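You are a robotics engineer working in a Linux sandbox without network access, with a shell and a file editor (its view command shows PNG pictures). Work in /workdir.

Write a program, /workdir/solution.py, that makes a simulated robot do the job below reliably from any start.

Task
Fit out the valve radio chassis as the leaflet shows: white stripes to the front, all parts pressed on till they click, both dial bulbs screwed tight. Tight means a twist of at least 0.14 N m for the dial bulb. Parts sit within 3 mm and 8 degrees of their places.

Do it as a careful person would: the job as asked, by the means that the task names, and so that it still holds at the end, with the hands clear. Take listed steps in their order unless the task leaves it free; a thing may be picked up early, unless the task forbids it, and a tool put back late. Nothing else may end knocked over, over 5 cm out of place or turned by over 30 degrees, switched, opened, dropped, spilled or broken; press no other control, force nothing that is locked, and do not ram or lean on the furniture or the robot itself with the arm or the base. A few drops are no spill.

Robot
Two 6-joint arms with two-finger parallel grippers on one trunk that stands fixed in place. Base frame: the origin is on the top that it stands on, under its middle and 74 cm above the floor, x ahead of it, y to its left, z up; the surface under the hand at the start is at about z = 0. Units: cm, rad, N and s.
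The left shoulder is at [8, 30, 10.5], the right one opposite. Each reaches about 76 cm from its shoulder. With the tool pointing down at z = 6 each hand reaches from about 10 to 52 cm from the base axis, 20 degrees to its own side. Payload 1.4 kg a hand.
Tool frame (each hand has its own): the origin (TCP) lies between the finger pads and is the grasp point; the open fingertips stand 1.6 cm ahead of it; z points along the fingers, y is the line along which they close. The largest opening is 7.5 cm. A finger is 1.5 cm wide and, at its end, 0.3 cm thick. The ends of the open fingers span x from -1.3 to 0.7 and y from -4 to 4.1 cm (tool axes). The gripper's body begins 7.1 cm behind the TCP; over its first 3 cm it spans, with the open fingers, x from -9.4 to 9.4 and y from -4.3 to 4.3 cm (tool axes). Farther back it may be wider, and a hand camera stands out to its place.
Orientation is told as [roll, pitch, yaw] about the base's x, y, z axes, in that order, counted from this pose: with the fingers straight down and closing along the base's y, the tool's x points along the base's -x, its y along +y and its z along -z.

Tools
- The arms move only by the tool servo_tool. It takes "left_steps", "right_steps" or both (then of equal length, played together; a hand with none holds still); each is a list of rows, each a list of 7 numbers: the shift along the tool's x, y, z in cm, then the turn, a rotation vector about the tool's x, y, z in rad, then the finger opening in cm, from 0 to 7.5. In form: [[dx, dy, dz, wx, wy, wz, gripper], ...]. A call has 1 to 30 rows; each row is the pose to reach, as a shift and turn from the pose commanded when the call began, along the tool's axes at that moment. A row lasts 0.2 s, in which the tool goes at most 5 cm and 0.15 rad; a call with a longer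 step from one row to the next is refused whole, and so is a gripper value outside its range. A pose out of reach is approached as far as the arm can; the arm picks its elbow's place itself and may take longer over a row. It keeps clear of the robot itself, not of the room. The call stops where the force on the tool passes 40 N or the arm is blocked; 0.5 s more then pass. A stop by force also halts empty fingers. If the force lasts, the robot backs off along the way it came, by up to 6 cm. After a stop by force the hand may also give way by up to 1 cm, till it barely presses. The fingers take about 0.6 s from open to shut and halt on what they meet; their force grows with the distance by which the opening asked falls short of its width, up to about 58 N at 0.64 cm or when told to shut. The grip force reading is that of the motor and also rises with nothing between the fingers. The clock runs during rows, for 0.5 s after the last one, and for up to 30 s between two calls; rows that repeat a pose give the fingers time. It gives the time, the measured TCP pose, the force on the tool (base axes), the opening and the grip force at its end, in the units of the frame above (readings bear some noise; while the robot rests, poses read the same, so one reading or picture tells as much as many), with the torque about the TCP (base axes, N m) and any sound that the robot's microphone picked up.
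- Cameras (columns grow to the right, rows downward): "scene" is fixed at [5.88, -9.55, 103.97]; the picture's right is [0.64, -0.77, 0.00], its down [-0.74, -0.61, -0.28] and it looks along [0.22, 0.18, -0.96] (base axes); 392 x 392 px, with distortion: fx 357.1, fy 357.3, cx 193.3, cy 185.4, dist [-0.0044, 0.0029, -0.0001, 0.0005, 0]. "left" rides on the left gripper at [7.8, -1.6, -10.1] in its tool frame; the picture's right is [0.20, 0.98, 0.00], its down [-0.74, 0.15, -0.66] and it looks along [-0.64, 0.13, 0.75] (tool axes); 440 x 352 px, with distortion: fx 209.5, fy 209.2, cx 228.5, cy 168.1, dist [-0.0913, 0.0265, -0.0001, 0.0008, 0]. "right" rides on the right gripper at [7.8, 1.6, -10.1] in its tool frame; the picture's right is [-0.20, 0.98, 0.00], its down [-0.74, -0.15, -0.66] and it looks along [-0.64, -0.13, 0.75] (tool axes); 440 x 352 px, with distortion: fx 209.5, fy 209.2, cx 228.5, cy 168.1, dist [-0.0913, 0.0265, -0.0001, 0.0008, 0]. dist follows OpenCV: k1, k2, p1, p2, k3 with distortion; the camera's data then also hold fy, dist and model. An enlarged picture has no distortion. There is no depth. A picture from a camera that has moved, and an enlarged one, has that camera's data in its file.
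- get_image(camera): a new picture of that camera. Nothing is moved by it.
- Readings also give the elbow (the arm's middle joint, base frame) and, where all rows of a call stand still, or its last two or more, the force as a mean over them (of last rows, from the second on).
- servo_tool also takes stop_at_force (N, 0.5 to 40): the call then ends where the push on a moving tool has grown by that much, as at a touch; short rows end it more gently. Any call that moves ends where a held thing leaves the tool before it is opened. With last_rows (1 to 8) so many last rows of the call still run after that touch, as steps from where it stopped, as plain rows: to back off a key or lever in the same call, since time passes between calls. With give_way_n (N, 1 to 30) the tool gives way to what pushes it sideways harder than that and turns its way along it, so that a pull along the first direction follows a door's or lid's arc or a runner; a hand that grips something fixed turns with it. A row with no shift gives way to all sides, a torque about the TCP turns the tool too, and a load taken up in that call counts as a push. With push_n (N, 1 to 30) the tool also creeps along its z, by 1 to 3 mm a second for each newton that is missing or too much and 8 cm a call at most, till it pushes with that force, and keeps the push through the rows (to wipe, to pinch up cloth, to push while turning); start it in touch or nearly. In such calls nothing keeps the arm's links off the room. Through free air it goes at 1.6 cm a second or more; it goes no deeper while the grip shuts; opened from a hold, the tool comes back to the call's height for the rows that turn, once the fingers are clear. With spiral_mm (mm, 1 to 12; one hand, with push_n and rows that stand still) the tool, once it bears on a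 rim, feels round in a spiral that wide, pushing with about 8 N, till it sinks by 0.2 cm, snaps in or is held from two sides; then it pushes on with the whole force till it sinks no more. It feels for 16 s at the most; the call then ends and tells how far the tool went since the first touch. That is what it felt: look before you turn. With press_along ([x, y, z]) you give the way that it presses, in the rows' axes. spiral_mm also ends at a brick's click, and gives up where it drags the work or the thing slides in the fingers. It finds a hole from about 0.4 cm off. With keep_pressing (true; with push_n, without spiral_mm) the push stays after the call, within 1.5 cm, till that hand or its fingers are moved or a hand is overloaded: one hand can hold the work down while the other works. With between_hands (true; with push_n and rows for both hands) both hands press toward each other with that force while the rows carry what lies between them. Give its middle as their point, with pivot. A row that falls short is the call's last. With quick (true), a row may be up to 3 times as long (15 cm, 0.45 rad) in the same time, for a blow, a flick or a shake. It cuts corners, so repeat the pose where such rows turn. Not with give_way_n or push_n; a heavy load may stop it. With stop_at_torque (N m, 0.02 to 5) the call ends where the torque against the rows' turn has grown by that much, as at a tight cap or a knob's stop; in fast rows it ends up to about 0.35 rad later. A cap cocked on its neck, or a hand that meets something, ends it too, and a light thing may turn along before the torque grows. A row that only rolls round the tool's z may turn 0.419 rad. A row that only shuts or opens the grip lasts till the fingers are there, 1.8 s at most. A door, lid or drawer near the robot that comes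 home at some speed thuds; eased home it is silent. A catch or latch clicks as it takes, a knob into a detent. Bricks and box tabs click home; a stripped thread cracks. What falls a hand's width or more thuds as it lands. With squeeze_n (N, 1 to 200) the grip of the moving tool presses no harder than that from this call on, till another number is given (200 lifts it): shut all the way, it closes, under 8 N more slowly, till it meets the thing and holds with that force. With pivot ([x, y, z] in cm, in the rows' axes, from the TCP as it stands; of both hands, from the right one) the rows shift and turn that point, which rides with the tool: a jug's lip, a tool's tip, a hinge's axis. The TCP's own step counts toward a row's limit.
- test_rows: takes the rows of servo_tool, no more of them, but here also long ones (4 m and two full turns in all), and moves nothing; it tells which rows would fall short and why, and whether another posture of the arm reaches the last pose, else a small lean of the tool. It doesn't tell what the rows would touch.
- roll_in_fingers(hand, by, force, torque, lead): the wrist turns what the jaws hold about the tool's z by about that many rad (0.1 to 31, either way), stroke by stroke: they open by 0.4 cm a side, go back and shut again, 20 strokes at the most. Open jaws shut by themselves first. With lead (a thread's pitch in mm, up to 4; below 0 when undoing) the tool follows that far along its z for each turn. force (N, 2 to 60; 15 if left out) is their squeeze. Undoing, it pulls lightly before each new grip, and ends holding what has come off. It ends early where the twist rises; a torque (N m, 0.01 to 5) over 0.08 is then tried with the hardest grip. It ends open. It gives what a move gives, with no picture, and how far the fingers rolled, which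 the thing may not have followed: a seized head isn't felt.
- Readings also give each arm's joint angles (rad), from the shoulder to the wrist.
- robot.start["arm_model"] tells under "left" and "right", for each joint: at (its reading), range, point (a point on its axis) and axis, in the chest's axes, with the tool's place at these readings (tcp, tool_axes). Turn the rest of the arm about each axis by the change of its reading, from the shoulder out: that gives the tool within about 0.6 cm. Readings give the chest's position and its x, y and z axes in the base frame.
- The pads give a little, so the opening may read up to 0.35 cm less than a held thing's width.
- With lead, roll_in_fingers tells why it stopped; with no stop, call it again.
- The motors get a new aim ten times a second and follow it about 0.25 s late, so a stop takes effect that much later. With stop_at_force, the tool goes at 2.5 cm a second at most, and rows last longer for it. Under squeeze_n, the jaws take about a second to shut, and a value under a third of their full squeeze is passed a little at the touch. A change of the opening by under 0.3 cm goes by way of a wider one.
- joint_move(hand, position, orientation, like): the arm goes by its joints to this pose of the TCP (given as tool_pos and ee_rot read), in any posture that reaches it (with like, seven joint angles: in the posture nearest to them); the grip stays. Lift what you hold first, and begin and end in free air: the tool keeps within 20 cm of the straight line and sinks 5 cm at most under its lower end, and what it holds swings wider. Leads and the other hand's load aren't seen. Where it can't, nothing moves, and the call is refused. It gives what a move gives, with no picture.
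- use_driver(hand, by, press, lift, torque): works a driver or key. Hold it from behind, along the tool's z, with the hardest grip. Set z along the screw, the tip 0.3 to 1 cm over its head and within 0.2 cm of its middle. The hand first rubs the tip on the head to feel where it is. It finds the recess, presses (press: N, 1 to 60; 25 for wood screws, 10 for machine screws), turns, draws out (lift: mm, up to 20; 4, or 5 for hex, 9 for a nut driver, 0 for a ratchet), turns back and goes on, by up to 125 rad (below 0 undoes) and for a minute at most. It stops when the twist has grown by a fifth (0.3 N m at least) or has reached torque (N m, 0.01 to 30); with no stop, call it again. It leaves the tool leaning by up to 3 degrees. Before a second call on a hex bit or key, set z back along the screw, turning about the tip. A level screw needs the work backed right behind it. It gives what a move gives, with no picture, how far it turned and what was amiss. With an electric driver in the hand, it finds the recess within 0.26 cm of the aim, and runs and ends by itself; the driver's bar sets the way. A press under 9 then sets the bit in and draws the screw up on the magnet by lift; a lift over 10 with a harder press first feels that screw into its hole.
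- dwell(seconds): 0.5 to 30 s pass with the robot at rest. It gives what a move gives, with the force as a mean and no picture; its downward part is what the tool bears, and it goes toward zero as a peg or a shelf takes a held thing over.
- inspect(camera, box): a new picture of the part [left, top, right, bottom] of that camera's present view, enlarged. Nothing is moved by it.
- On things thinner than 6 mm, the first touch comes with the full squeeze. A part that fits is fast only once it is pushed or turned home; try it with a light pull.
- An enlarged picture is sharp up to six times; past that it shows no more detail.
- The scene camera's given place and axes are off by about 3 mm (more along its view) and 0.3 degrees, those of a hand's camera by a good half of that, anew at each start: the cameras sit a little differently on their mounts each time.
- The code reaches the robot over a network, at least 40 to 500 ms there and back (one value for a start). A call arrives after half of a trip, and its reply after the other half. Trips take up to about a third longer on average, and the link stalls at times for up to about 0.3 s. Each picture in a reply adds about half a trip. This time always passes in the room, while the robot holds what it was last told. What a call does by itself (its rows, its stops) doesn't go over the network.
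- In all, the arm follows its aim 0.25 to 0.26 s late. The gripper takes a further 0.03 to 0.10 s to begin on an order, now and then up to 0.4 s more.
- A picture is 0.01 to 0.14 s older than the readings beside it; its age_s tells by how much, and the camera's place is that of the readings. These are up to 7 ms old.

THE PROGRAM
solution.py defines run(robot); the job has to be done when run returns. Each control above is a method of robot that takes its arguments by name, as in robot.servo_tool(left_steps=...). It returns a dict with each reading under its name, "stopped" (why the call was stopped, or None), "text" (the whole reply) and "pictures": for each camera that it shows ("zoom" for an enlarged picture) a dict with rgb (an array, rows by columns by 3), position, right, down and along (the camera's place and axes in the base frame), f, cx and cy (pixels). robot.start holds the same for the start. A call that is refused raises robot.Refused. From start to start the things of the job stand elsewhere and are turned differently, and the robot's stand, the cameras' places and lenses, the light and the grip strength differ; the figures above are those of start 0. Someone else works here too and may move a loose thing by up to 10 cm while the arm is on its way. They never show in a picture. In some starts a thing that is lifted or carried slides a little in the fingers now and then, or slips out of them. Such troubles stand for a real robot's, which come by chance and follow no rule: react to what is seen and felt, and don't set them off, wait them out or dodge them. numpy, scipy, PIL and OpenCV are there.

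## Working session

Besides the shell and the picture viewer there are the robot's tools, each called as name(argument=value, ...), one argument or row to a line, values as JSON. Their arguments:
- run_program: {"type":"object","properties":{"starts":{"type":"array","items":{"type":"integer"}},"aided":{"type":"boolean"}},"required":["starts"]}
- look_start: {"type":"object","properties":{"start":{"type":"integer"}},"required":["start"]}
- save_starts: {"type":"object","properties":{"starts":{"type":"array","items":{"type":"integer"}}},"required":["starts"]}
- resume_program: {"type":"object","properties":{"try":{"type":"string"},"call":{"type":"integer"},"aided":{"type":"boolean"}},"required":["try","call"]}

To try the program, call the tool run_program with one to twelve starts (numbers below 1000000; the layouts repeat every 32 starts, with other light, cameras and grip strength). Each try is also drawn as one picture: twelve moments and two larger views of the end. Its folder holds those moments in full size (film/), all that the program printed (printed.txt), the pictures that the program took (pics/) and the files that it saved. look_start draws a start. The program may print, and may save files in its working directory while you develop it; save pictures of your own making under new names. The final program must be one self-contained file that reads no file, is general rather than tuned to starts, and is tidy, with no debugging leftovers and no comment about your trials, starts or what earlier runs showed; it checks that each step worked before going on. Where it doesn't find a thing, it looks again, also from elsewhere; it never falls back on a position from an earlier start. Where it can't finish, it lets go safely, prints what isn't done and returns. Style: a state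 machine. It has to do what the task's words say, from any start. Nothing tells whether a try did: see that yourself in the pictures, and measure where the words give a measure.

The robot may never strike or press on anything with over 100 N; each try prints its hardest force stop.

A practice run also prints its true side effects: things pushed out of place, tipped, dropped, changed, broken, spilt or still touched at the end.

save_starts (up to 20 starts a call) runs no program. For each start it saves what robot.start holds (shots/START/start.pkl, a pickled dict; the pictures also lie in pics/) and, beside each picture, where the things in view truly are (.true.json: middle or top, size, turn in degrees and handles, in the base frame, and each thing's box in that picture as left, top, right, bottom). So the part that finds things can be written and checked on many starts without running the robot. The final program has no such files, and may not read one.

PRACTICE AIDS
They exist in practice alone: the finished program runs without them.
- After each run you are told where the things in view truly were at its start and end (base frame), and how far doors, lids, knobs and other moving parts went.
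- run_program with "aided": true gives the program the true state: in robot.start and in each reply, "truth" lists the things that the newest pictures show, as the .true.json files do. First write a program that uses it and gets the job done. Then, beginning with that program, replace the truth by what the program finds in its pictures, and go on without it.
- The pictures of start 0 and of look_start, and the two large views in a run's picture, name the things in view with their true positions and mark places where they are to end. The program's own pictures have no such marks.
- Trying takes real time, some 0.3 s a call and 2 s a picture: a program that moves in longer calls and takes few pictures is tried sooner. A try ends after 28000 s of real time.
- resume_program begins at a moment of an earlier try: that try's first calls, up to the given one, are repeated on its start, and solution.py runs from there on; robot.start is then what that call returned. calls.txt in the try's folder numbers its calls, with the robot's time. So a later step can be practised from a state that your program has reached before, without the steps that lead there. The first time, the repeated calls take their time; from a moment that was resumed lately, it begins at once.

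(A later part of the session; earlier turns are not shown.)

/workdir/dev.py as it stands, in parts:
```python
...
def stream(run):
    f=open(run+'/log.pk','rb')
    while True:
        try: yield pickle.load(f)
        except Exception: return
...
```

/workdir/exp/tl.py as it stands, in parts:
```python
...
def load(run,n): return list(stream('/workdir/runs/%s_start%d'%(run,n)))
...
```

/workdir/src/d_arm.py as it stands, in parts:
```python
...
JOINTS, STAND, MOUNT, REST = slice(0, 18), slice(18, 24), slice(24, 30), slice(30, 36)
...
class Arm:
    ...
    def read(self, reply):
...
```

```bash
cd /workdir && ./lg 029 46 1100 1560 'stops so far|twist|found|sight_load|allowed' | cut -c1-150 | head -220
```

```text
INSERT t1104 c677 v93
 learn 0.72 n170 s0.7 [-0.04 -0.03 -0.07 -0.03 0.19 -0.01]
 load [0. 0. 0. 0. 0. 0.]
 align [1.75] off [-0.02 -0.15 1.61 -0.41 0.24 0.05] F [-0.7 0.1 -1.9] w 2.84
 learn 0.68 n208 s1.3 [0.01 -0.03 0.03 -0.02 -0.06 -0.05]
 load [0.01 -0.02 0. 0.03 0.1 0.16]
 align [1.75] off [0.1 0.17 1.96 0.51 -0.23 -0.04] F [-0.2 3. -0.2] w 2.84
 lower [0.85 0.04 1.5 ] off [0.01 0.3 0.79 0.78 -0.23 -0.13] F [-0.9 1.8 5.1] w 2.84
PRESS t1119 c690 v95
 ! 1125.0 ['heard: snap']
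 pressed True off [0.03 0.76 -0.41 2.29 -0.27 -0.42] F [0.34 -0.26 11.42] w 2.84
RELEASE t1125 c693 v95
 grip (3.7399999999999998,) 3.77
 grip (7.5,) 7.46
 DONE capacitor
CHECK t1132 c698 v95
INSPECT t1132 c698 v95 capacitor
 sight_chassis 0.00 n0 s0.0 view 96
 chassis not seen, view 96
 follow_planks 0.34 n135 s0.7 view 96
 best 0.36 n288 s0.8 view 97
 best 0.41 n221 s0.7 view 97
 sight_thing 0.36 n286 s0.5 view 97
 learn 0.37 n476 s0.8 [0.02 -0.1 0.05 -0.54 -0.71 -0.91]
 thing capacitor True [54.31 73.7 2.88] [133.43 90.39]
 plan capacitor cost inf direct 0 554
APPROACH t1137 c703 v97
 ## Mishap('no way to take hold of the capacitor')
RECOVER t1137 c703 v97
INSPECT t1140 c704 v97 capacitor
 learn 0.47 n151 s1.5 [-0.18 -0.05 0.04 -0.06 0.1 -0.08]
 follow_planks 0.46 n85 s0.2 view 98
 best 0.53 n299 s0.8 view 99
 best 0.44 n298 s1.0 view 99
 sight_thing 0.54 n299 s0.3 view 99
 learn 0.54 n450 s0.4 [0.05 0.04 -0.07 -0.34 0.02 -0.15]
 thing capacitor True [53.77 73.6 2.1 ] [154.07 90.69]
 plan capacitor cost inf direct 0 557
APPROACH t1143 c709 v99
 ## Mishap('no way to take hold of the capacitor')
RECOVER t1143 c709 v99
INSPECT t1146 c710 v99 capacitor
 sight_chassis 0.00 n0 s0.0 view 100
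 chassis not seen, view 100
 best 0.49 n294 s0.1 view 101
 best 0.42 n292 s1.0 view 101
 sight_thing 0.49 n292 s0.0 view 101
 learn 0.49 n486 s0.0 [0. -0. -0. -0.04 0.03 -0. ]
 thing capacitor True [53.88 72.96 1.8 ] [148.12 90.21]
 plan capacitor cost inf direct 0 555
APPROACH t1151 c714 v101
 ## Mishap('no way to take hold of the capacitor')
RECOVER t1151 c714 v101
INSPECT t1154 c715 v101 capacitor
 learn 0.65 n338 s2.3 [0.24 0.09 0.01 0.1 -0.19 0.12]
 best 0.50 n292 s0.4 view 103
 best 0.42 n294 s0.2 view 103
 sight_thing 0.50 n293 s0.1 view 103
 learn 0.51 n486 s0.1 [-0.01 -0.01 0.01 -0.02 0.03 -0.02]
 thing capacitor True [53.6 72.57 1.48] [150.48 90.15]
 plan capacitor cost inf direct 0 551
APPROACH t1157 c719 v103
 ## Mishap('no way to take hold of the capacitor')
RECOVER t1157 c719 v103
INSPECT t1159 c720 v103 capacitor
 sight_chassis 0.09 n183 s0.2 view 104
 chassis not seen, view 104
 follow_planks 0.36 n150 s0.6 view 104
 best 0.24 n293 s0.7 view 105
 best 0.25 n294 s0.5 view 105
 best 0.26 n295 s1.0 view 105
 best 0.26 n294 s0.9 view 105
 best 0.12 n286 s0.2 view 105
 sight_chassis 0.13 n63 s0.2 view 106
 chassis not seen, view 106
 best 0.27 n296 s0.6 view 107
 best 0.22 n294 s0.6 view 107
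 best 0.55 n296 s1.9 view 107
 best 0.38 n294 s1.1 view 107
 best 0.08 n289 s0.1 view 107
 sight_thing 0.29 n296 s0.6 view 107
 learn 0.29 n451 s0.7 [0.01 0.04 -0.14 0.19 0.35 0.09]
 thing capacitor True [53.22 72.87 1.4 ] [138.63 91.84]
 plan capacitor cost inf direct 0 553
APPROACH t1174 c731 v107
 ## Mishap('no way to take hold of the capacitor')
RECOVER t1174 c731 v107
INSPECT t1177 c732 v107 capacitor
 sight_chassis 0.04 n193 s0.3 view 108
 chassis not seen, view 108
 follow_planks 0.31 n67 s0.9 view 108
 best 0.13 n298 s0.5 view 109
 best 0.05 n293 s0.3 view 109
 best 0.16 n300 s0.6 view 109
 best 0.06 n293 s0.5 view 109
 best 0.02 n287 s0.1 view 109
SEARCH t1179 c736 v109
 learn 0.63 n168 s2.4 [0.11 0.2 -0.06 0.1 -0.13 0.06]
 learn 0.53 n259 s2.4 [-0.26 -0.12 -0.03 -0.15 0.32 0.03]
 chassis not seen, view 112
 learn 0.61 n338 s1.6 [0.11 0.03 -0.06 0.09 -0.05 0.07]
 learn 0.72 n413 s0.7 [0.22 -0.22 -0.08 -0.43 -0.05 0.29]
 sight_chassis 0.00 n0 s0.0 view 115
 chassis not seen, view 115
 learn 0.63 n224 s1.2 [-0.24 -0.39 -0.35 -0.62 0.25 0.34]
 sight_chassis 0.00 n0 s0.0 view 117
 chassis not seen, view 117
 learn 0.56 n295 s2.4 [-0.17 1.22 -0.42 1.83 -1.02 -0.12]
 sight_chassis 0.00 n0 s0.0 view 119
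 chassis not seen, view 119
 sight_chassis 0.56 n349 s2.5 view 120
 learn 0.57 n350 s2.1 [1.73 0.06 1.01 0.88 -1.08 -1.02]
 learn 0.56 n200 s1.3 [0.15 -0.34 -0.06 -0.42 -0.49 -0.05]
 missing ['capacitor']
SEARCH t1252 c775 v121
 chassis not seen, view 122
 sight_chassis 0.34 n111 s3.2 view 123
 chassis not seen, view 123
 sight_chassis 0.00 n0 s0.0 view 124
 chassis not seen, view 124
 sight_chassis 0.65 n360 s2.3 view 125
 learn 0.66 n366 s1.7 [0.48 0.59 0.82 -0.51 -1.08 0.35]
 sight_chassis 0.00 n0 s0.0 view 126
 chassis not seen, view 126
 learn 0.58 n380 s0.7 [-0.03 -0.1 -0.23 -0.21 0.12 -0. ]
 chassis not seen, view 128
 learn 0.55 n153 s0.4 [0.13 -0.05 -0.13 -0.11 0. -0.1 ]
 learn 0.52 n371 s1.6 [0.17 -0.17 -0.31 -0.29 0.04 -0.11]
 learn 0.69 n378 s0.6 [0.36 -0.36 -0.11 -0.26 -0.05 -0.17]
 learn 0.64 n389 s0.4 [0.07 -0.07 -0.03 -0.15 -0.01 0.04]
 missing []
INSPECT t1335 c815 v132 purple coil
 sight_chassis 0.00 n0 s0.0 view 133
 chassis not seen, view 133
 best 0.01 n245 s0.1 view 134
 best 0.01 n245 s0.1 view 134
 best 0.03 n274 s0.3 view 134
 best 0.02 n230 s0.3 view 134
 chassis not seen, view 135
 best 0.27 n252 s0.8 view 136
 best 0.29 n251 s0.3 view 136
 best 0.07 n289 s0.4 view 136
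 best 0.08 n278 s0.2 view 136
 stripe 4.4505895925855405 view 136
 sight_thing 0.43 n248 s1.3 view 136
 learn 0.53 n414 s2.0 [-0.01 -0.12 0.45 1.03 -2.42 -4.52]
 thing purple coil True [57.15 14.19 1.43] [-108.5 0.15]
 plan purple coil cost 1.31 direct 65 310
APPROACH t1350 c824 v136
 sight_thing 0.46 n233 s1.3 view 137
 learn 0.47 n390 s1.7 [0.55 -0.31 0.3 -0.19 -1.12 0.51]
 thing purple coil True [57.25 14.12 1.48] [-107.97 0.38]
 pick left 150 of 1200 z [0.48 -0.16 -0.86]
GRIP t1356 c827 v137
 down [0.09 -0.03 0.13 0.07 -0.08 0.03] [2.2 -1. -0.1]
 grip (0.0,) 2.87
 lifted F [-1.8 0.4 -1.2]
CARRY t1371 c839 v137
 goal True None [26.27 34.37 5.92] [0.07 0. ] q [-0.01 -0.27 2.04 1.27 -0.48 -1.6 ]
INSERT t1376 c841 v137
 learn 0.56 n206 s1.5 [-0.78 0.1 -0.19 -0.02 -0.13 -0.01]
 load [0. 0. 0. 0. 0. 0.]
 align [1.75] off [-0.12 -0. 1.64 -0.13 0.08 -0.03] F [-1.1 -0.5 -1.5] w 2.87
 learn 0.60 n219 s1.1 [0. -0.03 -0.05 -0.03 -0.01 -0.03]
 load [-0.02 0.01 0.01 0.01 -0.26 0.24]
 align [1.75] off [-0.04 0.01 1.77 0.16 -0.02 0.04] F [-0.3 0.5 -2.4] w 2.87
 lower [0.85 0.04 1.5 ] off [-0.05 0.07 0.85 0.4 0.22 -0.03] F [-0.8 -0.2 3.5] w 2.87
PRESS t1388 c851 v139
 ! 1394.4 ['heard: snap']
 pressed True off [-0.34 0.07 -0.15 0.15 0.48 0.2 ] F [0.61 -0.62 16.06] w 2.87
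RELEASE t1394 c855 v139
 grip (3.77,) 3.76
 grip (7.5,) 7.47
 DONE purple coil
CHECK t1402 c860 v139
INSPECT t1402 c860 v139 yellow coil
 chassis not seen, view 140
 best 0.30 n243 s1.2 view 141
 best 0.32 n244 s0.8 view 141
 best 0.11 n296 s0.6 view 141
 best 0.13 n259 s0.3 view 141
 stripe 2.827433388230814 view 141
 sight_thing 0.41 n251 s0.6 view 141
 learn 0.41 n418 s0.7 [0.02 0.05 -0.21 -0.51 -0.35 0.93]
 thing yellow coil True [50.79 7.01 0.6 ] [166.17 3.03]
 plan yellow coil cost 0.75 direct 156 232
APPROACH t1405 c864 v141
 sight_thing 0.30 n189 s3.6 view 142
 learn 0.44 n317 s2.4 [1.35 -0.68 0.86 1.11 -1.51 3.17]
 thing yellow coil True [50.87 6.94 0.62] [169.6 2.76]
 pick left 4 of 1200 z [-0.05 -0.01 -1. ]
GRIP t1414 c868 v142
 ## Mishap('the hand met something on its way down')
RECOVER t1421 c873 v142
 grip (4.57,) 4.56
 ! 1429.9 ['stopped in row 12 (left hand): the force on the tool passed its limit at 40 N (the readings are from after the stop); the commanded pose i
 ## Mishap('stopped in row 12 (left hand): the force on the tool passed its limit at 40 N (the readings are from after the stop); the commanded pose i
RECOVER t1430 c878 v142
 grip (5.159999999999999,) 5.18
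 grip (7.5,) 7.48
INSPECT t1438 c885 v142 yellow coil
 sight_chassis 0.00 n0 s0.0 view 143
 chassis not seen, view 143
 follow_planks 0.07 n125 s0.9 view 143
 best 0.08 n272 s0.4 view 144
 best 0.08 n278 s0.4 view 144
 best 0.26 n225 s0.6 view 144
 best 0.10 n279 s0.2 view 144
 sight_chassis 0.00 n0 s0.0 view 145
 chassis not seen, view 145
 follow_planks 0.76 n159 s0.4 view 145
 learn 0.76 n159 s0.4 [-0.79 0.36 0.03 0.06 0.19 -0.27]
 best 0.53 n238 s0.9 view 146
 stripe 0.0 view 146
 sight_thing 0.56 n238 s0.6 view 146
 learn 0.55 n397 s0.7 [-0.04 0.01 0.11 0.16 -0.36 0.34]
 thing yellow coil True [50.27 7.33 0.48] [169.95 3.41]
 plan yellow coil cost 1.08 direct 155 234
APPROACH t1449 c895 v146
 sight_thing 0.13 n236 s3.8 view 147
```

```bash
cd /workdir && cat exp/tl.py && ls runs/029_start46 && head -60 runs/029_start46/out.txt | cut -c1-150
```

```text
exec(open('/workdir/dev.py').read()); load_src()
KN={k.name:k for k in KIT}
class Rb: start=pickle.load(open('/workdir/shots/0/start.pkl','rb'))
arms=[Arm(Rb,s) for s in('left','right')]
def restore(d):
    b=Bench(); b.chassis=d['chassis']; b.surveyed=True; b.furniture=[Thing(FURNITURE[i],T) for i,T in d['furniture']]; b.parts=[Thing(KN[k],T) for k,T,_ in d['parts']]
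    for p,(_,_,f) in zip(b.parts,d['parts']): p.fitted=bool(f)
    for a,s in zip(arms,d.get('arms',[])): a.errors,a.doubt,a.joints,a.gain,a.width=s['errors'],s['doubt'],s['joints'],s['gain'],s['width']; a.aim=a.joints
    return b
def load(run,n): return list(stream('/workdir/runs/%s_start%d'%(run,n)))
def snap(L,call): return restore([d for d in L if d['name']=='snap' and d['call']<=call][-1])
def view(L,n): return toview([d for d in L if d.get('n')==n and 'png' in d][0])
def callpath(L,c):
    C=[d for d in L if d['name']=='call']; k=[i for i,d in enumerate(C) if d['call']==c][0]; d=C[k]
    side=[s for s in('left','right') if s+'_steps' in d['kw']][0]; rows=np.array(d['kw'][side+'_steps'])
    T=pose_from_reading(side,C[k-1]['r'])@pose(rot(rows[:,3:6]),rows[:,:3]); return arms[side=='right'],inverse(side,T)[0],rows[:,6],d
def tilt(T): return np.degrees([np.arctan2(T[1,0],T[0,0]),np.arccos(np.clip(T[2,2],-1,1))]).round(0)
NAMES=['f%d'%(i//2) for i in range(2*len(FINGER_BALLS))]+['body%d'%i for i in range(len(BODY_BALLS))]+['cam%d'%i for i in range(3)]+['yawm','wrist','f25','f50','f75','elbow','guard']
def save(ims,c=2,path='/workdir/tmp/s.png'):
    h,w=ims[0].shape[:2]; ims=[cv2.resize(i,(w,h)) for i in ims]
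    while len(ims)%c: ims.append(ims[0]*0)
    cv2.imwrite(path,np.vstack([np.hstack(ims[i:i+c]) for i in range(0,len(ims),c)]))
calls.txt
film
film.png
log.pk
out.txt
pics
printed.txt
solution.py
FIND_CHASSIS  t0 call 0 view 0 cpu 1
      search seek_chassis 0.53 n484 s0.8 view 0
CALIBRATE  t11 call 7 view 0 cpu 3
      learn 0.67 n443 s2.0 [ 1.44  4.59  1.74  5.7  -3.32  0.68]
      learn 0.69 n444 s2.5 [ 0.38 -0.99 -0.81 -0.46 -0.43  0.02]
      learn 0.67 n393 s1.9 [-0.15 -0.18 -0.37 -0.22  0.53  0.04]
      learn 0.62 n485 s1.7 [ 0.86 -0.99  0.79  0.91  1.33 -0.14]
      learn 0.54 n484 s0.9 [ 0.24  0.03  0.26  0.26 -0.19 -0.02]
      learn 0.52 n470 s1.1 [-0.24  0.29  0.26  0.36  0.2   0.22]
SURVEY  t44 call 28 view 6 cpu 5
      search sight_chassis 0.00 n0 s0.0 view 7
      chassis not seen, view 7
      learn 0.62 n107 s0.8 [-0.25 -0.03 -0.03 -0.11 -0.02  0.22]
      chassis not seen, view 9
      learn 0.70 n270 s0.8 [-0.07  0.29  0.07  0.83 -0.37 -0.04]
      search sight_chassis 0.00 n0 s0.0 view 11
      chassis not seen, view 11
      learn 0.64 n432 s1.4 [-0.04  0.04  0.07 -0.12 -0.26 -0.08]
      learn 0.72 n429 s1.9 [ 0.07  0.19 -0.02  0.28 -0.03 -0.05]
      search sight_chassis 0.00 n0 s0.0 view 14
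      chassis not seen, view 14
      search sight_chassis 0.35 n262 s4.2 view 15
      chassis not seen, view 15
      search sight_chassis 0.08 n392 s1.3 view 16
      chassis not seen, view 16
      search sight_chassis 0.00 n0 s0.0 view 17
      chassis not seen, view 17
      learn 0.65 n261 s0.9 [ 0.24  0.31  0.06  0.42 -0.07 -0.38]
      learn 0.68 n193 s1.9 [-0.52 -0.78  0.13 -1.05  0.29  0.06]
    found leaflet [51.33 41.73  0.  ] [0.83 0.02]
    found leaflet [ 52.59 -18.27   0.  ] [0.09 0.  ]
    found board [33.84 17.58 -0.  ] [0.03 0.01]
    found rack [29.99 68.92 -0.  ] [-3.36  0.  ]
    found tray [27.02  0.67  0.  ] [1.62 0.  ]
    found speaker basket [43.34  0.42 -0.  ] [-0.44  0.  ]
    found black knob [39.81 14.09  1.98] [1.26 0.07]
    found orange block [40.78 45.55  0.76] [73.85 89.9 ]
    found red valve [23.32 65.85  1.97] [-5.72  0.23]
    found black valve [36.49 72.01  2.03] [-5.5   0.08]
    found red valve [23.76 72.86  2.  ] [-8.62  0.06]
    found brown knob [32.34 13.56  2.  ] [-0.35  0.12]
    found yellow coil [51.33  7.13  1.53] [0.88 0.14]
    found capacitor [ 5.58 51.48  1.47] [-64.36  89.51]
    found screening can [16.87 66.14  2.01] [-2.97  0.21]
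    found cream block [40.56  8.63  0.8 ] [-151.     90.06]
    found brown knob [19.24 19.35  2.  ] [0.56 0.07]
    found gold valve [30.16 72.45  1.98] [-11.55   0.25]
    found screening can [17.34 73.2   2.  ] [-3.66  0.21]
    found dial bulb [27.15 14.01  2.  ] [-0.42  0.02]
    found clear valve [29.67 65.42  2.02] [-1.33  0.12]
    found green coil [44.49 35.56  1.5 ] [-1.04  0.14]
    found screening can [42.77 71.53  2.01] [-1.9   0.14]
    found capacitor [53.74 72.7   1.44] [123.45  90.42]
    found dial bulb [27.12 21.    2.01] [0.23 0.02]
    found purple coil [58.32 14.29  1.52] [-0.34  0.06]
SEARCH  t140 call 75 view 19 cpu 29
    missing []
CHOOSE  t140 call 75 view 19 cpu 29
INSPECT dial bulb t140 call 75 view 19 cpu 29
      learn 0.53 n136 s1.4 [ 0.05  0.18  0.24  0.15 -0.24  0.19]
```

```bash
cd /workdir && cat src/b_vision.py
```

```text
# ---------------------------------------------------------------- shapes
def tone(colour, against=None):
    """The way in colour space in which a face stands out from its neighbour or from any background."""
    if colour is None:
        return np.zeros(3)
    colour = np.array(colour, float)
    if against is not None:
        step = colour - against
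    else:
        step = colour - colour.mean() + 0.3 * (colour.mean() - 115)
    return unit(step) if np.linalg.norm(step) > 12 else np.zeros(3)


def hull_planes(points):
    return np.unique(ConvexHull(points).equations.round(5), axis=0)


class Solids:
    """Convex bodies, each given by its planes, that hide things from a camera."""

    def __init__(self, bodies=()):
        self.bodies = list(bodies)
        self.planes = np.vstack(self.bodies) if self.bodies else np.zeros((0, 4))
        self.starts = np.cumsum([0] + [len(b) for b in self.bodies[:-1]])

    def at(self, T):
        back = inv(T)
        return Solids([b @ back for b in self.bodies])

    def __add__(self, other):
        return Solids(self.bodies + other.bodies)

    def hide(self, eye, points):
        if not self.bodies or not len(points):
            return np.zeros(len(points), bool)
        rays = points - eye
        height = self.planes[:, :3] @ eye + self.planes[:, 3]
        slope = rays @ self.planes[:, :3].T
        slope[np.abs(slope) < 1e-9] = 1e-9
        t = -height / slope
        enter = np.maximum.reduceat(np.where(slope < 0, t, 0.0), self.starts, axis=1)
        leave = np.minimum.reduceat(np.where(slope > 0, t, 1.0), self.starts, axis=1)
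        return ((leave - enter) * np.linalg.norm(rays, axis=1)[:, None] > 0.03).any(1)


class Shape:
    """The edges by which a thing is recognised. Each lies between two faces, the first on its left."""

    def __init__(self):
        self.blocks, self.bodies, self.tints = [], [], [np.zeros((0, 9))]

    def add(self, a, b, first, second, colours, sharp, weight=1.0):
        both = colours[0] is not None and colours[1] is not None
        fields = (a, b, first, second, tone(colours[0]), -tone(colours[1]),
                  tone(colours[0], colours[1]) if both else tone(colours[0]) - tone(colours[1]), [float(sharp), weight])
        count = len(np.atleast_2d(a))
        self.blocks.append(np.hstack([np.broadcast_to(f, (count, np.shape(f)[-1])) for f in fields]))

    def patch(self, corners, colour, ground, weight=1.0, sides=None):
        """A flat mark; its corners run anticlockwise as seen from outside."""
        corners = np.array(corners, float)
        normal = unit(np.cross(corners[1] - corners[0], corners[2] - corners[1]))
        sides = slice(None) if sides is None else list(sides)
        self.add(corners[sides], np.roll(corners, -1, 0)[sides], normal, normal, (colour, ground), True, weight)

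    def label(self, x, y, z, length, width, colour, ground, weight=1.0):
        self.patch([(x + i * length / 2, y + j * width / 2, z) for i, j in ((-1, -1), (1, -1), (1, 1), (-1, 1))],
                   colour, ground, weight)

    def disc(self, x, y, z, radius, colour, ground, weight=1.0):
        self.patch(1.013 * radius * circle(16) + (x, y, z), colour, ground, weight)

    def lathe(self, x, y, profile, weight=1.0, sides=32, solid=True):
        """A round body. Profile rows, from below: radius, height, colour from there on, and whether it is a rim."""
        out = circle(sides)
        facing = unit(out + np.roll(out, -1, 0))
        rings = [np.array([x, y, z]) + r * out for r, z, _, _ in profile]
        normals = [-EZ + 0 * out]
        for (r0, z0, _, _), (r1, z1, _, _) in zip(profile, profile[1:]):
            normals.append(unit((z1 - z0) * facing + (r0 - r1) * EZ))
        normals.append(EZ + 0 * out)
        for k, (r, z, colour, rim) in enumerate(profile):
            if rim is not None and r > 0:
                self.add(rings[k], np.roll(rings[k], -1, 0), normals[k + 1], normals[k],
                         (colour, profile[max(k - 1, 0)][2]), rim, weight)
            if k + 1 < len(profile) and profile[k + 1][1] > z + 1e-3:
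                self.add(rings[k], rings[k + 1], np.roll(normals[k + 1], 1, 0), normals[k + 1], (colour, colour), False, weight)
                if solid:
                    corners = [np.array([x, y, h]) + max(s - 0.03, 0.01) * out[::sides // 8]
                               for s, h in ((r, z), profile[k + 1][:2])]
                    self.bodies.append(hull_planes(np.vstack(corners)))

    def box(self, low, high, colour, weight=1.0, foot=True):
        ends = np.array([low, high], float)
        for axis in range(3):
            i, j = (axis + 1) % 3, (axis + 2) % 3
            for u, v in ((0, 0), (0, 1), (1, 0), (1, 1)):
                a, b = ends.copy()
                a[i] = b[i] = ends[u, i]
                a[j] = b[j] = ends[v, j]
                faces = [(2 * u - 1) * np.eye(3)[i], (2 * v - 1) * np.eye(3)[j]]
                if foot or b[2] > low[2]:
                    self.add(a, b, *faces[::1 if u == v else -1], (colour, colour), True, weight)
        self.bodies.append(box_planes(ends[0] + 0.02, ends[1] - 0.02))

    def rounded_box(self, low, high, radius, colour):
        """A box whose edges are too round to show but in its outline."""
        sides = np.array(list(np.ndindex(2, 2, 2)))
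        hull = ConvexHull([np.where(side, high, low) + radius * (2 * side - 1) * (way - 1) for side in sides for way in unit(sides[1:])])
        for face, k in np.argwhere(hull.neighbors > np.arange(len(hull.neighbors))[:, None]):
            faces, (a, b) = hull.equations[[face, hull.neighbors[face, k]], :3], hull.points[np.delete(hull.simplices[face], k)]
            bend = np.cross(*faces) @ (b - a)
            if abs(bend) > 0.02:
                self.add(a, b, *faces[::1 if bend > 0 else -1], (colour, colour), False)
        self.bodies.append(box_planes(np.add(low, radius / 2), np.subtract(high, radius / 2)))

    def tint(self, points, normals, colour):
        """Spots on the surface whose colour is known."""
        self.tints.append(np.hstack(np.broadcast_arrays(np.atleast_2d(points), normals, colour)).astype(float))

    def band(self, radius, heights, colour):
        for z in heights:
            self.tint(radius * circle(10) + z * EZ, circle(10), colour)

    def lid(self, radius, z, colour):
        self.tint(radius * circle(5) + z * EZ, EZ, colour)

    def done(self):
        self.edges, self.solids, self.spots = np.vstack(self.blocks), Solids(self.bodies), np.vstack(self.tints)
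        return self

    def outline(self, view, T, blockers, count):
        """About so many visible points on the edges: edge numbers, places along them, tones and weights."""
        eye = apply(inv(T), view.camera[:3, 3])
        e = self.edges
        towards = unit(eye - e[:, 0:3])
        first, second = (towards * e[:, 6:9]).sum(1), (towards * e[:, 9:12]).sum(1)
        crease = (first > 0.08) & (second > 0.08) & (e[:, 21] > 0)
        index = np.flatnonzero(crease | (first * second < 0))
        (a, depth_a), (b, depth_b) = view.project(apply(T, e[index, 0:3])), view.project(apply(T, e[index, 3:6]))
        near = (np.minimum(depth_a, depth_b) > 1.5) & (np.maximum(a, b) > 0).all(1) & (np.minimum(a, b) < view.size).all(1)
        index, length = index[near], np.minimum(np.linalg.norm(a - b, axis=1), 400)[near]
        length = length * np.minimum(e[index, 22], 1.0)
        reach = np.cumsum(length)
        marks = np.arange(0.5, reach[-1], max(reach[-1] / count, 1.5)) if len(reach) else np.zeros(0)
        slot = np.searchsorted(reach, marks)
        index, along = index[slot], 1 - (reach[slot] - marks) / length[slot]
        local = self.points(index, along)[0]
        seen = view.shows(apply(T, local), 4, blockers)
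        seen[seen] = ~self.solids.hide(eye, local[seen])
        index, along = index[seen], along[seen]
        tones = np.where(crease[index, None], e[index, 18:21], np.where(first[index, None] > 0, e[index, 12:15], e[index, 15:18]))
        return index, along, tones, np.maximum(e[index, 22], 1.0)

    def points(self, index, along):
        a, b = self.edges[index, 0:3], self.edges[index, 3:6]
        return a + along[:, None] * (b - a), unit(b - a)


def box_planes(low, high):
    return np.vstack([np.c_[np.eye(3), -np.array(high, float)], np.c_[-np.eye(3), np.array(low, float)]])


# ---------------------------------------------------------------- pictures
MAT, WOOD = (130, 143, 121), (215, 168, 112)


PALETTE = np.stack(np.meshgrid(*[np.arange(1.5, 256, 4, dtype=np.float32)] * 3, indexing="ij"), -1).reshape(-1, 3)


def colour_density(colour):
    """How likely each shade of the palette is on a surface of this colour: in shadow, in the light, or glossy."""
    colour, density = np.array(colour, float), 0.0
    for share, light, gloss in ((0.35, 0.5, 0), (0.45, 0.95, 0), (0.2, 0.85, 50)):
        mean = np.minimum(light * colour + gloss, 248)
        covariance = 0.16 ** 2 * np.outer(colour, colour) + (9 + 0.5 * gloss) ** 2 + (2.5 + mean.max() / 50) ** 2 * np.eye(3)
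        root = np.linalg.inv(np.linalg.cholesky(covariance)).astype(np.float32)
        off = (PALETTE - mean.astype(np.float32)) @ root.T
        density = density + share * np.linalg.det(root) * (1 + np.einsum("ij,ij->i", off, off) / 8) ** -5.5
    return density


GROUNDS = {colour: colour_density(colour) for colour in (MAT, WOOD)}


@lru_cache(None)
def likeness(colour):
    """For each shade of the palette: how much it speaks for this colour rather than for the ground, from 0 to 1."""
    own = colour_density(colour)
    return (own / (own + 6e-6 + 0.5 * sum(density for other, density in GROUNDS.items() if other != colour))).astype(np.float32)


def shades(pixels):
    r, g, b = np.moveaxis(np.minimum(pixels, 255).astype(np.int32) >> 2, -1, 0)
    return r << 12 | g << 6 | b


def sample(image, pixels):
    pixels = np.asarray(pixels, np.float32)
    return cv2.remap(image, pixels[..., 0], pixels[..., 1], cv2.INTER_LINEAR, borderMode=cv2.BORDER_REPLICATE)


class View:
    """A picture with its lens, the place of its camera and what is known to block its sight."""

    def __init__(self, picture, camera=None, blockers=Solids()):
        self.rgb = np.asarray(picture["rgb"], np.uint8)
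        self.size = np.array(self.rgb.shape[1::-1])
        self.focal = np.array([picture["f"], picture.get("fy", picture["f"])])
        self.centre = np.array([picture["cx"], picture["cy"]]) - 0.5
        self.dist = np.array(picture.get("dist", np.zeros(5)), float)
        if camera is None:
            u, _, v = np.linalg.svd(np.array([picture["right"], picture["down"], picture["along"]]).T)
            camera = pose(u @ v, picture["position"])
        self.camera, self.blockers = camera, blockers
        self.gain = np.ones(3, np.float32)
        self.slopes = self.maps = self.shades = None

    def project(self, points):
        local = (points - self.camera[:3, 3]) @ self.camera[:3, :3]
        flat = local[..., :2] / np.maximum(local[..., 2:], 0.1)
        if self.dist.any():
            k1, k2, p1, p2, k3 = self.dist
            x, y = flat[..., :1], flat[..., 1:]
            r2 = np.minimum(x * x + y * y, 3.0)
            flat = flat * (1 + r2 * (k1 + r2 * (k2 + r2 * k3))) + np.concatenate(
                [2 * p1 * x * y + p2 * (r2 + 2 * x * x), p1 * (r2 + 2 * y * y) + 2 * p2 * x * y], -1)
        return flat * self.focal + self.centre, local[..., 2]

    def shows(self, points, margin=4, blockers=Solids()):
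        pixels, depth = self.project(points)
        seen = (depth > 1.5) & (pixels > margin).all(1) & (pixels < self.size - 1 - margin).all(1)
        seen[seen] = ~(self.blockers + blockers).hide(self.camera[:3, 3], points[seen])
        return seen

    def rays(self, pixels):
        flat = (np.array(pixels, float).reshape(-1, 2) - self.centre) / self.focal
        if self.dist.any():
            flat = cv2.undistortPoints(flat[:, None], np.eye(3), self.dist)[:, 0]
        return unit(np.c_[flat, np.ones(len(flat))]) @ self.camera[:3, :3].T

    def on_level(self, pixels, z):
        rays, eye = self.rays(pixels), self.camera[:3, 3]
        return eye + rays * ((z - eye[2]) / np.minimum(rays[:, 2], -0.02))[:, None]

    def paint(self, colour, where=slice(None)):
        """How much the pixels look like this colour."""
        if self.shades is None:
            self.shades = shades(cv2.GaussianBlur(self.rgb.astype(np.float32), (0, 0), 0.8) * self.gain)
        return likeness(tuple(int(c) for c in colour))[self.shades[where]]

    def facing(self, spots, poses):
        eyes = apply(inv(poses), self.camera[:3, 3])
        return (unit(eyes - spots[:, :3]) * spots[:, 3:6]).sum(-1)

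    def spot_matches(self, spots, poses, blockers=None):
        """For each pose and spot: how well its colour is met (0 to 1), and how squarely it is seen."""
        points, facing = apply(poses, spots[:, :3]), self.facing(spots, poses)
        pixels, depth = self.project(points)
        seen = (facing > 0.2) & (depth > 1.5) & (pixels > 0).all(-1) & (pixels < self.size - 1).all(-1)
        if blockers is not None:
            seen[seen] = self.shows(points[seen], 0, blockers)
        x, y = np.rint(np.where(seen[..., None], pixels, 0)).astype(int).transpose(2, 0, 1)
        matches = np.zeros(seen.shape)
        for colour in np.unique(spots[:, 6:], axis=0):
            k = (spots[:, 6:] == colour).all(1)
            matches[:, k] = self.paint(colour, (y[:, k], x[:, k]))
        return matches, seen * facing

    def gradients(self):
        if self.slopes is None:
            smooth = cv2.GaussianBlur(self.rgb.astype(np.float32), (0, 0), 0.7)
            self.slopes = [cv2.Sobel(smooth, cv2.CV_32F, i, 1 - i, scale=1 / 8) for i in (1, 0)]
        return self.slopes

    def edge_maps(self):
        """How much each pixel looks like an edge, for eight directions."""
        if self.maps is None:
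            gx, gy = self.gradients()
            xx, yy, xy = (gx * gx).sum(2), (gy * gy).sum(2), (gx * gy).sum(2)
            a = np.arange(8, dtype=np.float32)[:, None, None] * np.float32(np.pi / 8)
            c, s = np.cos(a), np.sin(a)
            strength = np.sqrt(np.maximum(c * c * xx + 2 * c * s * xy + s * s * yy, 0))
            strength = np.maximum(strength - 1.5 * np.roll(strength, 4, 0) - 1.0, 0)
            self.maps = strength / (strength + 6)
        return self.maps

    def normals(self, points, tangents):
        """Pixels of edge points and the directions across the edges, towards their first faces."""
        pixels = self.project(points)[0]
        along = unit(self.project(points + 0.01 * tangents)[0] - pixels)
        return pixels, np.stack([along[:, 1], -along[:, 0]], 1)

    def nearest_edges(self, pixels, normals, tones, reach):
        """How far across each point the likeliest edge lies, and how clear it is (0 to 1)."""
        steps = np.arange(-int(reach) - 1, int(reach) + 2)
        where = pixels[:, None] + steps[None, :, None] * normals[:, None]
        gx, gy = (sample(g, where) for g in self.gradients())
        nx, ny = normals[:, None, :1], normals[:, None, 1:]
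        across, lengthwise = gx * nx + gy * ny, gx * ny - gy * nx
        size = np.linalg.norm(across, axis=2)
        toned = np.linalg.norm(tones, axis=1)[:, None] > 0.1
        strength = np.where(toned, 0.3 * size + 0.7 * (across * unit(tones)[:, None]).sum(2), size)
        clear = np.maximum(strength - 0.8 * np.linalg.norm(lengthwise, axis=2) - 0.7, 0)
        clear = (clear / (clear + 5))[:, 1:-1]
        before, here, after = strength[:, :-2], strength[:, 1:-1], strength[:, 2:]
        clear = clear * ((here >= before) & (here > after))
        best = np.argmax(clear * np.exp(-0.5 * (steps[1:-1] / (0.9 * reach)) ** 2), axis=1)
        pick = (np.arange(len(best)), best)
        bulge = np.maximum(2 * here[pick] - before[pick] - after[pick], 1e-6)
        return steps[1:-1][best] + np.clip((after[pick] - before[pick]) / (2 * bulge), -0.5, 0.5), clear[pick]


# ---------------------------------------------------------------- fitting shapes to pictures
def nudged(T, step):
    return pose(rot(step[3:]) @ T[:3, :3], T[:3, 3] + step[:3])


def difference(T, T0):
    return np.r_[T[:3, 3] - T0[:3, 3], rotvec(T[:3, :3] @ T0[:3, :3].T)]


def spread(shift, turn, axes=np.eye(3)):
    """The covariance of a pose whose shifts and turns along these axes have these standard deviations."""
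    basis = np.kron(np.eye(2), axes)
    return basis @ np.diag(np.r_[np.ones(3) * shift, np.ones(3) * turn] ** 2) @ basis.T


def lever(arm):
    """How a pose error about one point reads at a point so far away."""
    L = np.eye(6)
    L[:3, 3:] = np.cross(arm, np.eye(3))
    return L


class Fit:
    def __init__(self, T, information=np.zeros((6, 6)), score=0.0, count=0, surprise=0.0):
        self.T, self.information, self.score, self.count, self.surprise = T, information, score, count, surprise

    def merit(self):
        """The score, counting for less where few edges were in sight."""
        return self.score * np.sqrt(self.count)


def fit_shape(shape, T, views, prior, reaches=(8, 5, 3, 2), blockers=Solids(), mean=None, count=500):
    """Draws a shape's edges onto those of the pictures. The score tells what share of them was found."""
    mean = T if mean is None else mean
    stiffness = np.linalg.inv(prior)
    for reach in reaches:
        found, total, seen = [], 0.0, 0
        for view in views:
            index, along, tones, weights = shape.outline(view, T, blockers, count)
            if len(index):
                local, tangents = shape.points(index, along)
                pixels, normals = view.normals(apply(T, local), tangents @ T[:3, :3].T)
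                offsets, clear = view.nearest_edges(pixels, normals, tones, reach)
                found.append((view, local, pixels + offsets[:, None] * normals, normals, clear * weights))
                total, seen = total + weights.sum(), seen + len(index)
        if seen < 12:
            return Fit(T)
        for width in (max(0.6 * reach, 0.8), max(0.35 * reach, 0.6), max(0.2 * reach, 0.5)):
            information, pull, score = np.zeros((6, 6)), np.zeros(6), 0.0
            for view, local, targets, normals, weights in found:
                points = apply(T, local)
                pixels = view.project(points)[0]
                slope = ((view.project(points + 0.001 * np.eye(3)[:, None])[0] - pixels) * normals).sum(2).T * 1000
                rows = np.hstack([slope, np.cross(points - T[:3, 3], slope)])
                gaps = ((targets - pixels) * normals).sum(1)
                trust = weights / (1 + (gaps / width) ** 2) ** 2 / (6 * width ** 2)
                information += rows.T @ (rows * trust[:, None])
                pull += rows.T @ (trust * gaps)
                score += (weights * np.exp(-0.5 * (gaps / 0.9) ** 2)).sum()
            T = nudged(T, np.linalg.solve(information + stiffness, pull - stiffness @ difference(T, mean)))
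    off = difference(T, mean)
    return Fit(T, information, score / total, seen, float(np.sqrt(off @ stiffness @ off)))


def best_shifts(shape, T, view, reach, blockers=Solids(), count=300, keep=1):
    """The shifts in the picture, up to so many pixels, at which the shape's outline meets the most edges."""
    index, along, _, weights = shape.outline(view, T, blockers, count)
    if len(index) < 12:
        return []
    local, tangents = shape.points(index, along)
    pixels, normals = view.normals(apply(T, local), tangents @ T[:3, :3].T)
    direction = np.rint(np.arctan2(normals[:, 1], normals[:, 0]) * 8 / np.pi).astype(int) % 8
    maps, reach = view.edge_maps(), int(reach)
    total = np.zeros((2 * reach + 1, 2 * reach + 1), np.float32)
    for d, (x, y), weight in zip(direction, np.rint(pixels).astype(int), weights):
        x0, y0 = max(x - reach, 0), max(y - reach, 0)
        window = maps[d, y0:y + reach + 1, x0:x + reach + 1]
        top, left = y0 - y + reach, x0 - x + reach
        total[top:top + window.shape[0], left:left + window.shape[1]] += weight * window
    total = cv2.GaussianBlur(total / np.float32(weights.sum()), (0, 0), 1.0)
    ys, xs = np.nonzero(total >= cv2.dilate(total, np.ones((7, 7))))
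    order = np.argsort(-total[ys, xs])[:keep]
    middle = pixels.mean(0)
    return [(float(total[y, x]), middle, middle + (x - reach, y - reach)) for y, x in zip(ys[order], xs[order])]


def search_shape(shape, guesses, view, prior, reach, blockers=Solids(), mean=None, level=None, tries=3, count=500):
    """Fits a shape from the best of many guesses, each slid over the picture (on a level, if one is given)."""
    starts = []
    eye = view.camera[:3, 3]
    for T in guesses:
        for value, old, new in best_shifts(shape, T, view, reach, blockers, keep=2):
            if level is None:
                a, b = view.rays([old, new])
                turn = rot(np.cross(a, b))
                starts.append((value, pose(turn, eye - turn @ eye) @ T))
            else:
                a, b = view.on_level([old, new], level)
                starts.append((value, shifted(T, b - a)))
    starts.sort(key=lambda s: -s[0])
    fits = [fit_shape(shape, T, [view], prior, (6, 4, 3, 2), blockers, mean, count) for _, T in starts[:tries]]
    return max(fits, key=Fit.merit, default=Fit(guesses[0]))
```

```bash
cd /workdir && cat dev.py | head -60; cat > exp/t113.py <<'E'
exec(open('/workdir/exp/tl.py').read())
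import sys
L=load('029',46)
d=[d for d in L if 'png' in d and d['truth']][0]
for t in d['truth'][:16]: print({k:v for k,v in t.items() if k in('name','middle','top','turn','position')})
print(d['truth'][0])
E
python exp/t113.py
```

```text
import json,pickle,glob,os,sys,time
exec(open('/workdir/src/a_geom.py').read())
np.set_printoptions(precision=3,suppress=True,linewidth=190)
from mont import mont
def loadpic(path):
    d=json.load(open(path[:-4]+'.json')); d['rgb']=cv2.imread(path)[:,:,::-1].copy(); return d
def campose(p):
    R=np.array([p['right'],p['down'],p['along']]).T; u,_,v=np.linalg.svd(R); return pose(u@v,p['position'])
def proj(p,X,C=None):
    C=campose(p) if C is None else C
    Y=apply(inv(C),X); x=Y[...,:2]/Y[...,2:]
    if 'dist' in p:
        k1,k2,p1,p2,k3=p['dist']; r2=(x*x).sum(-1,keepdims=True); a,b=x[...,:1],x[...,1:]
        x=x*(1+k1*r2+k2*r2*r2)+np.concatenate([2*p1*a*b+p2*(r2+2*a*a),p1*(r2+2*b*b)+2*p2*a*b],-1)
    return x*[p['f'],p.get('fy',p['f'])]+[p['cx'],p['cy']]
def backproj(p,uv,z,C=None):
    C=campose(p) if C is None else C
    uv=np.array(uv,float).reshape(-1,2)
    K=np.array([[p['f'],0,p['cx']],[0,p.get('fy',p['f']),p['cy']],[0,0,1]])
    x=cv2.undistortPoints(uv[:,None],K,np.array(p.get('dist',[0]*5),float))[:,0]
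    d=np.c_[x,np.ones(len(x))]@C[:3,:3].T
    return C[:3,3]+d*((z-C[2,3])/d[:,2])[:,None]
exec(open('/workdir/src/b_vision.py').read())
def overlay(view,items,scale=2,blockers=Solids(),count=900):
    im=cv2.resize(view.rgb[:,:,::-1],None,fx=scale,fy=scale,interpolation=cv2.INTER_CUBIC)
    for shape,T in items:
        i,a,t,w=shape.outline(view,T,blockers,count)
        if not len(i): continue
        l,tg=shape.points(i,a); px,n=view.normals(apply(T,l),tg@T[:3,:3].T)
        o,c=view.nearest_edges(px,n,t,2)
        for p,oo,cc in zip(px,o,c):
            good=cc>0.15 and abs(oo)<1
            cv2.circle(im,tuple(np.rint(((p+.5)*scale-.5)*16).astype(int)),10,(0,255,0) if good else (0,0,255),-1,cv2.LINE_AA,4)
    return im
def log_pics(run):
    start,log=pickle.load(open(run+'/log.pkl','rb')); last=start; out=[]
    for k,(name,kw,r,cmd) in enumerate(log):
        if 'clock' in r: last=r
        for c,p in r['pictures'].items(): out.append(dict(k=k,cam=kw.get('camera'),zoom=c=='zoom',pic=p,read=last,reply=r))
    return out
def bundle(build,P,free,groups,reaches=(6,4,3,3,2,2),blockers=Solids(),count=700,psig=0.5,lens=False):
    """groups: list of dict(T=,views=[..],prior=cov,mean=); refines shape parameters and poses together."""
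    P=dict(P); P0=dict(P); L=np.zeros(5 if lens else 0)
    def setlens(v,L):
        if not lens: return
        if not hasattr(v,'base'): v.base=(v.focal.copy(),v.centre.copy(),v.dist.copy())
        z=not v.base[2].any()
        v.focal=v.base[0]*(1+L[0]*1e-2*(not z)); v.centre=v.base[1]+(L[1:3] if z else L[3:5])
    for reach in reaches:
        S=build(P); D=[build({**P,k:P[k]+1e-3}) for k in free]
        n=len(free)+len(L); H=np.eye(n)/psig**2; g=np.r_[[(P0[k]-P[k]) for k in free],-L]/psig**2; keep=[]; sc=[]
        for G in groups:
            T=G['T']; St=np.linalg.inv(G['prior']); A=St.copy(); b=-St@difference(T,G['mean']); B=np.zeros((6,n)); C=np.zeros((n,n)); c=np.zeros(n); s=0;tot=1e-9
            for v in G['views']:
                setlens(v,L)
                i,a,t,w=S.outline(v,T,blockers,count)
                if len(i)<10: continue
                l,tg=S.points(i,a); X=apply(T,l); px,nr=v.normals(X,tg@T[:3,:3].T); o,cl=v.nearest_edges(px,nr,t,reach)
                sl=((v.project(X+0.001*np.eye(3)[:,None])[0]-px)*nr).sum(2).T*1000
                Jp=np.hstack([sl,np.cross(X-T[:3,3],sl)])
{'name': 'valve radio chassis'}
{'name': 'red valve'}
{'name': 'red valve'}
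{'name': 'gold valve'}
{'name': 'clear glass valve'}
{'name': 'black valve'}
{'name': 'green coil'}
{'name': 'yellow coil'}
{'name': 'purple coil'}
{'name': 'screening can'}
{'name': 'screening can'}
{'name': 'screening can'}
{'name': 'blue capacitor'}
{'name': 'blue capacitor'}
{'name': 'dial bulb'}
{'name': 'dial bulb'}
{'name': 'valve radio chassis', 'centre': [27.2, 41.7, 4.4], 'size': [33.0, 21.0, 8.8], 'yaw': -90.0, 'tilt': 0, 'foot_top_z': [0.0, 8.8]}
```

```bash
cd /workdir && cat > exp/t113.py <<'E'
exec(open('/workdir/exp/tl.py').read())
import sys
for p in sorted(glob.glob('runs/029_*')+glob.glob('runs/026_*')):
    run,n=p[5:8],int(p.split('start')[1]); tr=None; sn=None
    for d in stream('/workdir/'+p):
        if tr is None and 'png' in d and d['truth']:
            c=[t for t in d['truth'] if 'chassis' in t['name']]
            if c: tr=c[0]
        if d['name']=='snap': sn=d; break
    T=sn['chassis']; a=np.degrees(np.arctan2(T[1,0],T[0,0]))
    print(run,n,'true',tr['centre'][:2],tr['yaw']+90,'err',(T[:2,3]-tr['centre'][:2]).round(2),round(a-tr['yaw']-90,2),'stand',*[(s['errors'][STAND]*[1,1,1,57,57,57]).round(1) for s in sn['arms']])
E
python exp/t113.py
```

```text
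026 22 true [25.0, 12.0] 0.0 err [ 0.24 -0.95] 0.05 stand [-0.2 -0.6 -0.1  0.3 -0.6  0.3] [ 1.2 -1.4  0.1 -0.4 -0.7 -0.4]
026 26 true [30.0, 32.0] 0.0 err [-0.07  0.48] 0.03 stand [-1.1  0.5 -0.1 -0.1 -0.6  0.3] [-0.   0.3  0.1 -0.5 -0.3 -0.3]
026 28 true [25.0, 12.0] 0.0 err [-0.07 -0.49] -0.12 stand [ 0.2 -0.5 -0.2  0.1 -0.5 -0.1] [-0.1 -0.4 -0.1 -0.4 -0.6  0.1]
026 30 true [30.0, 12.0] 0.0 err [-0.85  1.67] -0.55 stand [ 0.4  2.  -0.4  0.1 -0.6 -0.3] [ 0.1  1.8  0.1 -0.3 -1.  -0.2]
026 32 true [30.0, 12.0] 0.0 err [ 0.17 -0.14] -0.02 stand [ 0.5 -0.2 -0.2  0.3 -1.1  0.3] [-2.  -0.3  0.1 -0.5 -0.5 -0.6]
026 33 true [30.4, 21.9] -4.0 err [-0.38 -0.5 ] 0.3 stand [ 0.5 -0.6  0.1 -0.2 -0.9 -0.3] [-0.8 -0.7  0.  -0.2 -0.3 -0.3]
026 34 true [30.0, 42.0] 0.0 err [-0.86  0.01] 0.43 stand [ 0.4 -0.2 -0.4 -0.1 -1.   0.3] [-1.4  0.1  0.  -0.3 -0.7  0.1]
026 35 true [28.5, 12.2] -2.0 err [ 0.2  -0.55] 0.52 stand [ 1.  -0.4  0.   0.1 -1.   0.3] [ 1.4 -0.8 -0.3 -0.5 -0.9 -0.4]
026 36 true [25.0, 7.0] 0.0 err [0.12 0.42] 0.18 stand [ 0.9  0.3  0.1  0.3 -1.2 -0. ] [ 1.   0.3 -0.2 -0.5 -0.8 -0. ]
026 37 true [30.0, 12.0] 0.0 err [-0.54 -0.27] -0.4 stand [ 0.1 -0.  -0.1  0.1 -0.7 -0.3] [-0.2  0.   0.  -0.2 -0.4 -0.5]
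026 38 true [25.0, 32.0] 0.0 err [0.19 0.6 ] 0.13 stand [-0.2  0.5 -0.1 -0.1 -0.5  0.2] [-0.3  0.4  0.  -0.4 -0.7 -0.8]
026 39 true [30.0, 12.0] 0.0 err [-0.59 -0.07] 0.38 stand [ 0.7  0.3  0.1  0.2 -0.5  0.7] [ 0.1 -0.3  0.1 -0.4 -0.6  0.2]
029 22 true [25.0, 12.0] 0.0 err [ 0.24 -0.95] 0.05 stand [-0.2 -0.6 -0.1  0.3 -0.6  0.4] [ 0.9 -1.1  0.1 -0.2 -0.5 -0.6]
029 26 true [30.0, 32.0] 0.0 err [-0.08  0.48] 0.01 stand [-1.1  0.6 -0.1  0.  -0.9  0.4] [ 0.1  0.1  0.3 -0.4 -0.5 -0.2]
029 36 true [25.0, 7.0] 0.0 err [0.12 0.42] 0.18 stand [ 0.9  0.2 -0.1  0.2 -1.2 -0.1] [ 0.9  0.3 -0.  -0.5 -0.7 -0.1]
029 41 true [30.0, 12.0] 0.0 err [-0.24 -0.13] 0.13 stand [-1.2 -0.1 -0.1  0.2 -0.5  0.4] [ 1.1 -0.  -0.1 -0.4 -0.5 -0.2]
029 42 true [30.9, 32.4] -2.0 err [0.15 0.28] -0.16 stand [ 1.1 -0.2 -0.1 -0.2 -0.8  0.3] [ 1.4 -0.  -0.1 -0.4 -1.   0.3]
029 44 true [30.0, 17.0] 0.0 err [-0.38  0.41] 0.01 stand [-2.2  0.5 -0.   0.1  0.2  0.1] [-0.5  0.5 -0.2 -0.2 -0.5 -0. ]
029 45 true [30.2, 12.0] -1.0 err [0.5  0.06] 0.19 stand [ 0.  -0.2 -0.1  0.3 -0.8 -0.1] [ 0.6 -0.6  0.3 -0.4 -0.4 -0.1]
029 46 true [27.2, 41.7] 0.0 err [-1.34  1.07] 0.07 stand [ 1.9  0.1 -0.2  0.1 -0.7 -0. ] [-1.1  0.9  0.2 -0.4 -0.6  0.2]
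029 47 true [23.3, 17.4] 1.0 err [-0.1  -0.63] -0.03 stand [-1.3  0.2  0.1  0.1 -0.5  0.6] [ 1.6 -0.9 -0.3 -0.6 -1.  -0.2]
029 48 true [25.4, 12.4] -2.0 err [0.3  0.52] -0.1 stand [ 0.6  0.7 -0.2  0.2 -1.   0.5] [ 1.3  0.   0.1 -0.3 -0.6 -0.3]
029 50 true [24.2, 36.5] -1.0 err [-1.25  0.07] -0.45 stand [-1.2 -0.  -0.2 -0.2 -0.8 -0.2] [-3.   0.7 -0.1 -0.2 -0.4  0.1]
029 66 true [30.0, 42.0] 0.0 err [0.06 1.08] 0.25 stand [ 1.3  0.9 -0.2 -0.2 -1.   0.2] [-1.2  1.   0.1 -0.2 -0.4 -0.3]
```

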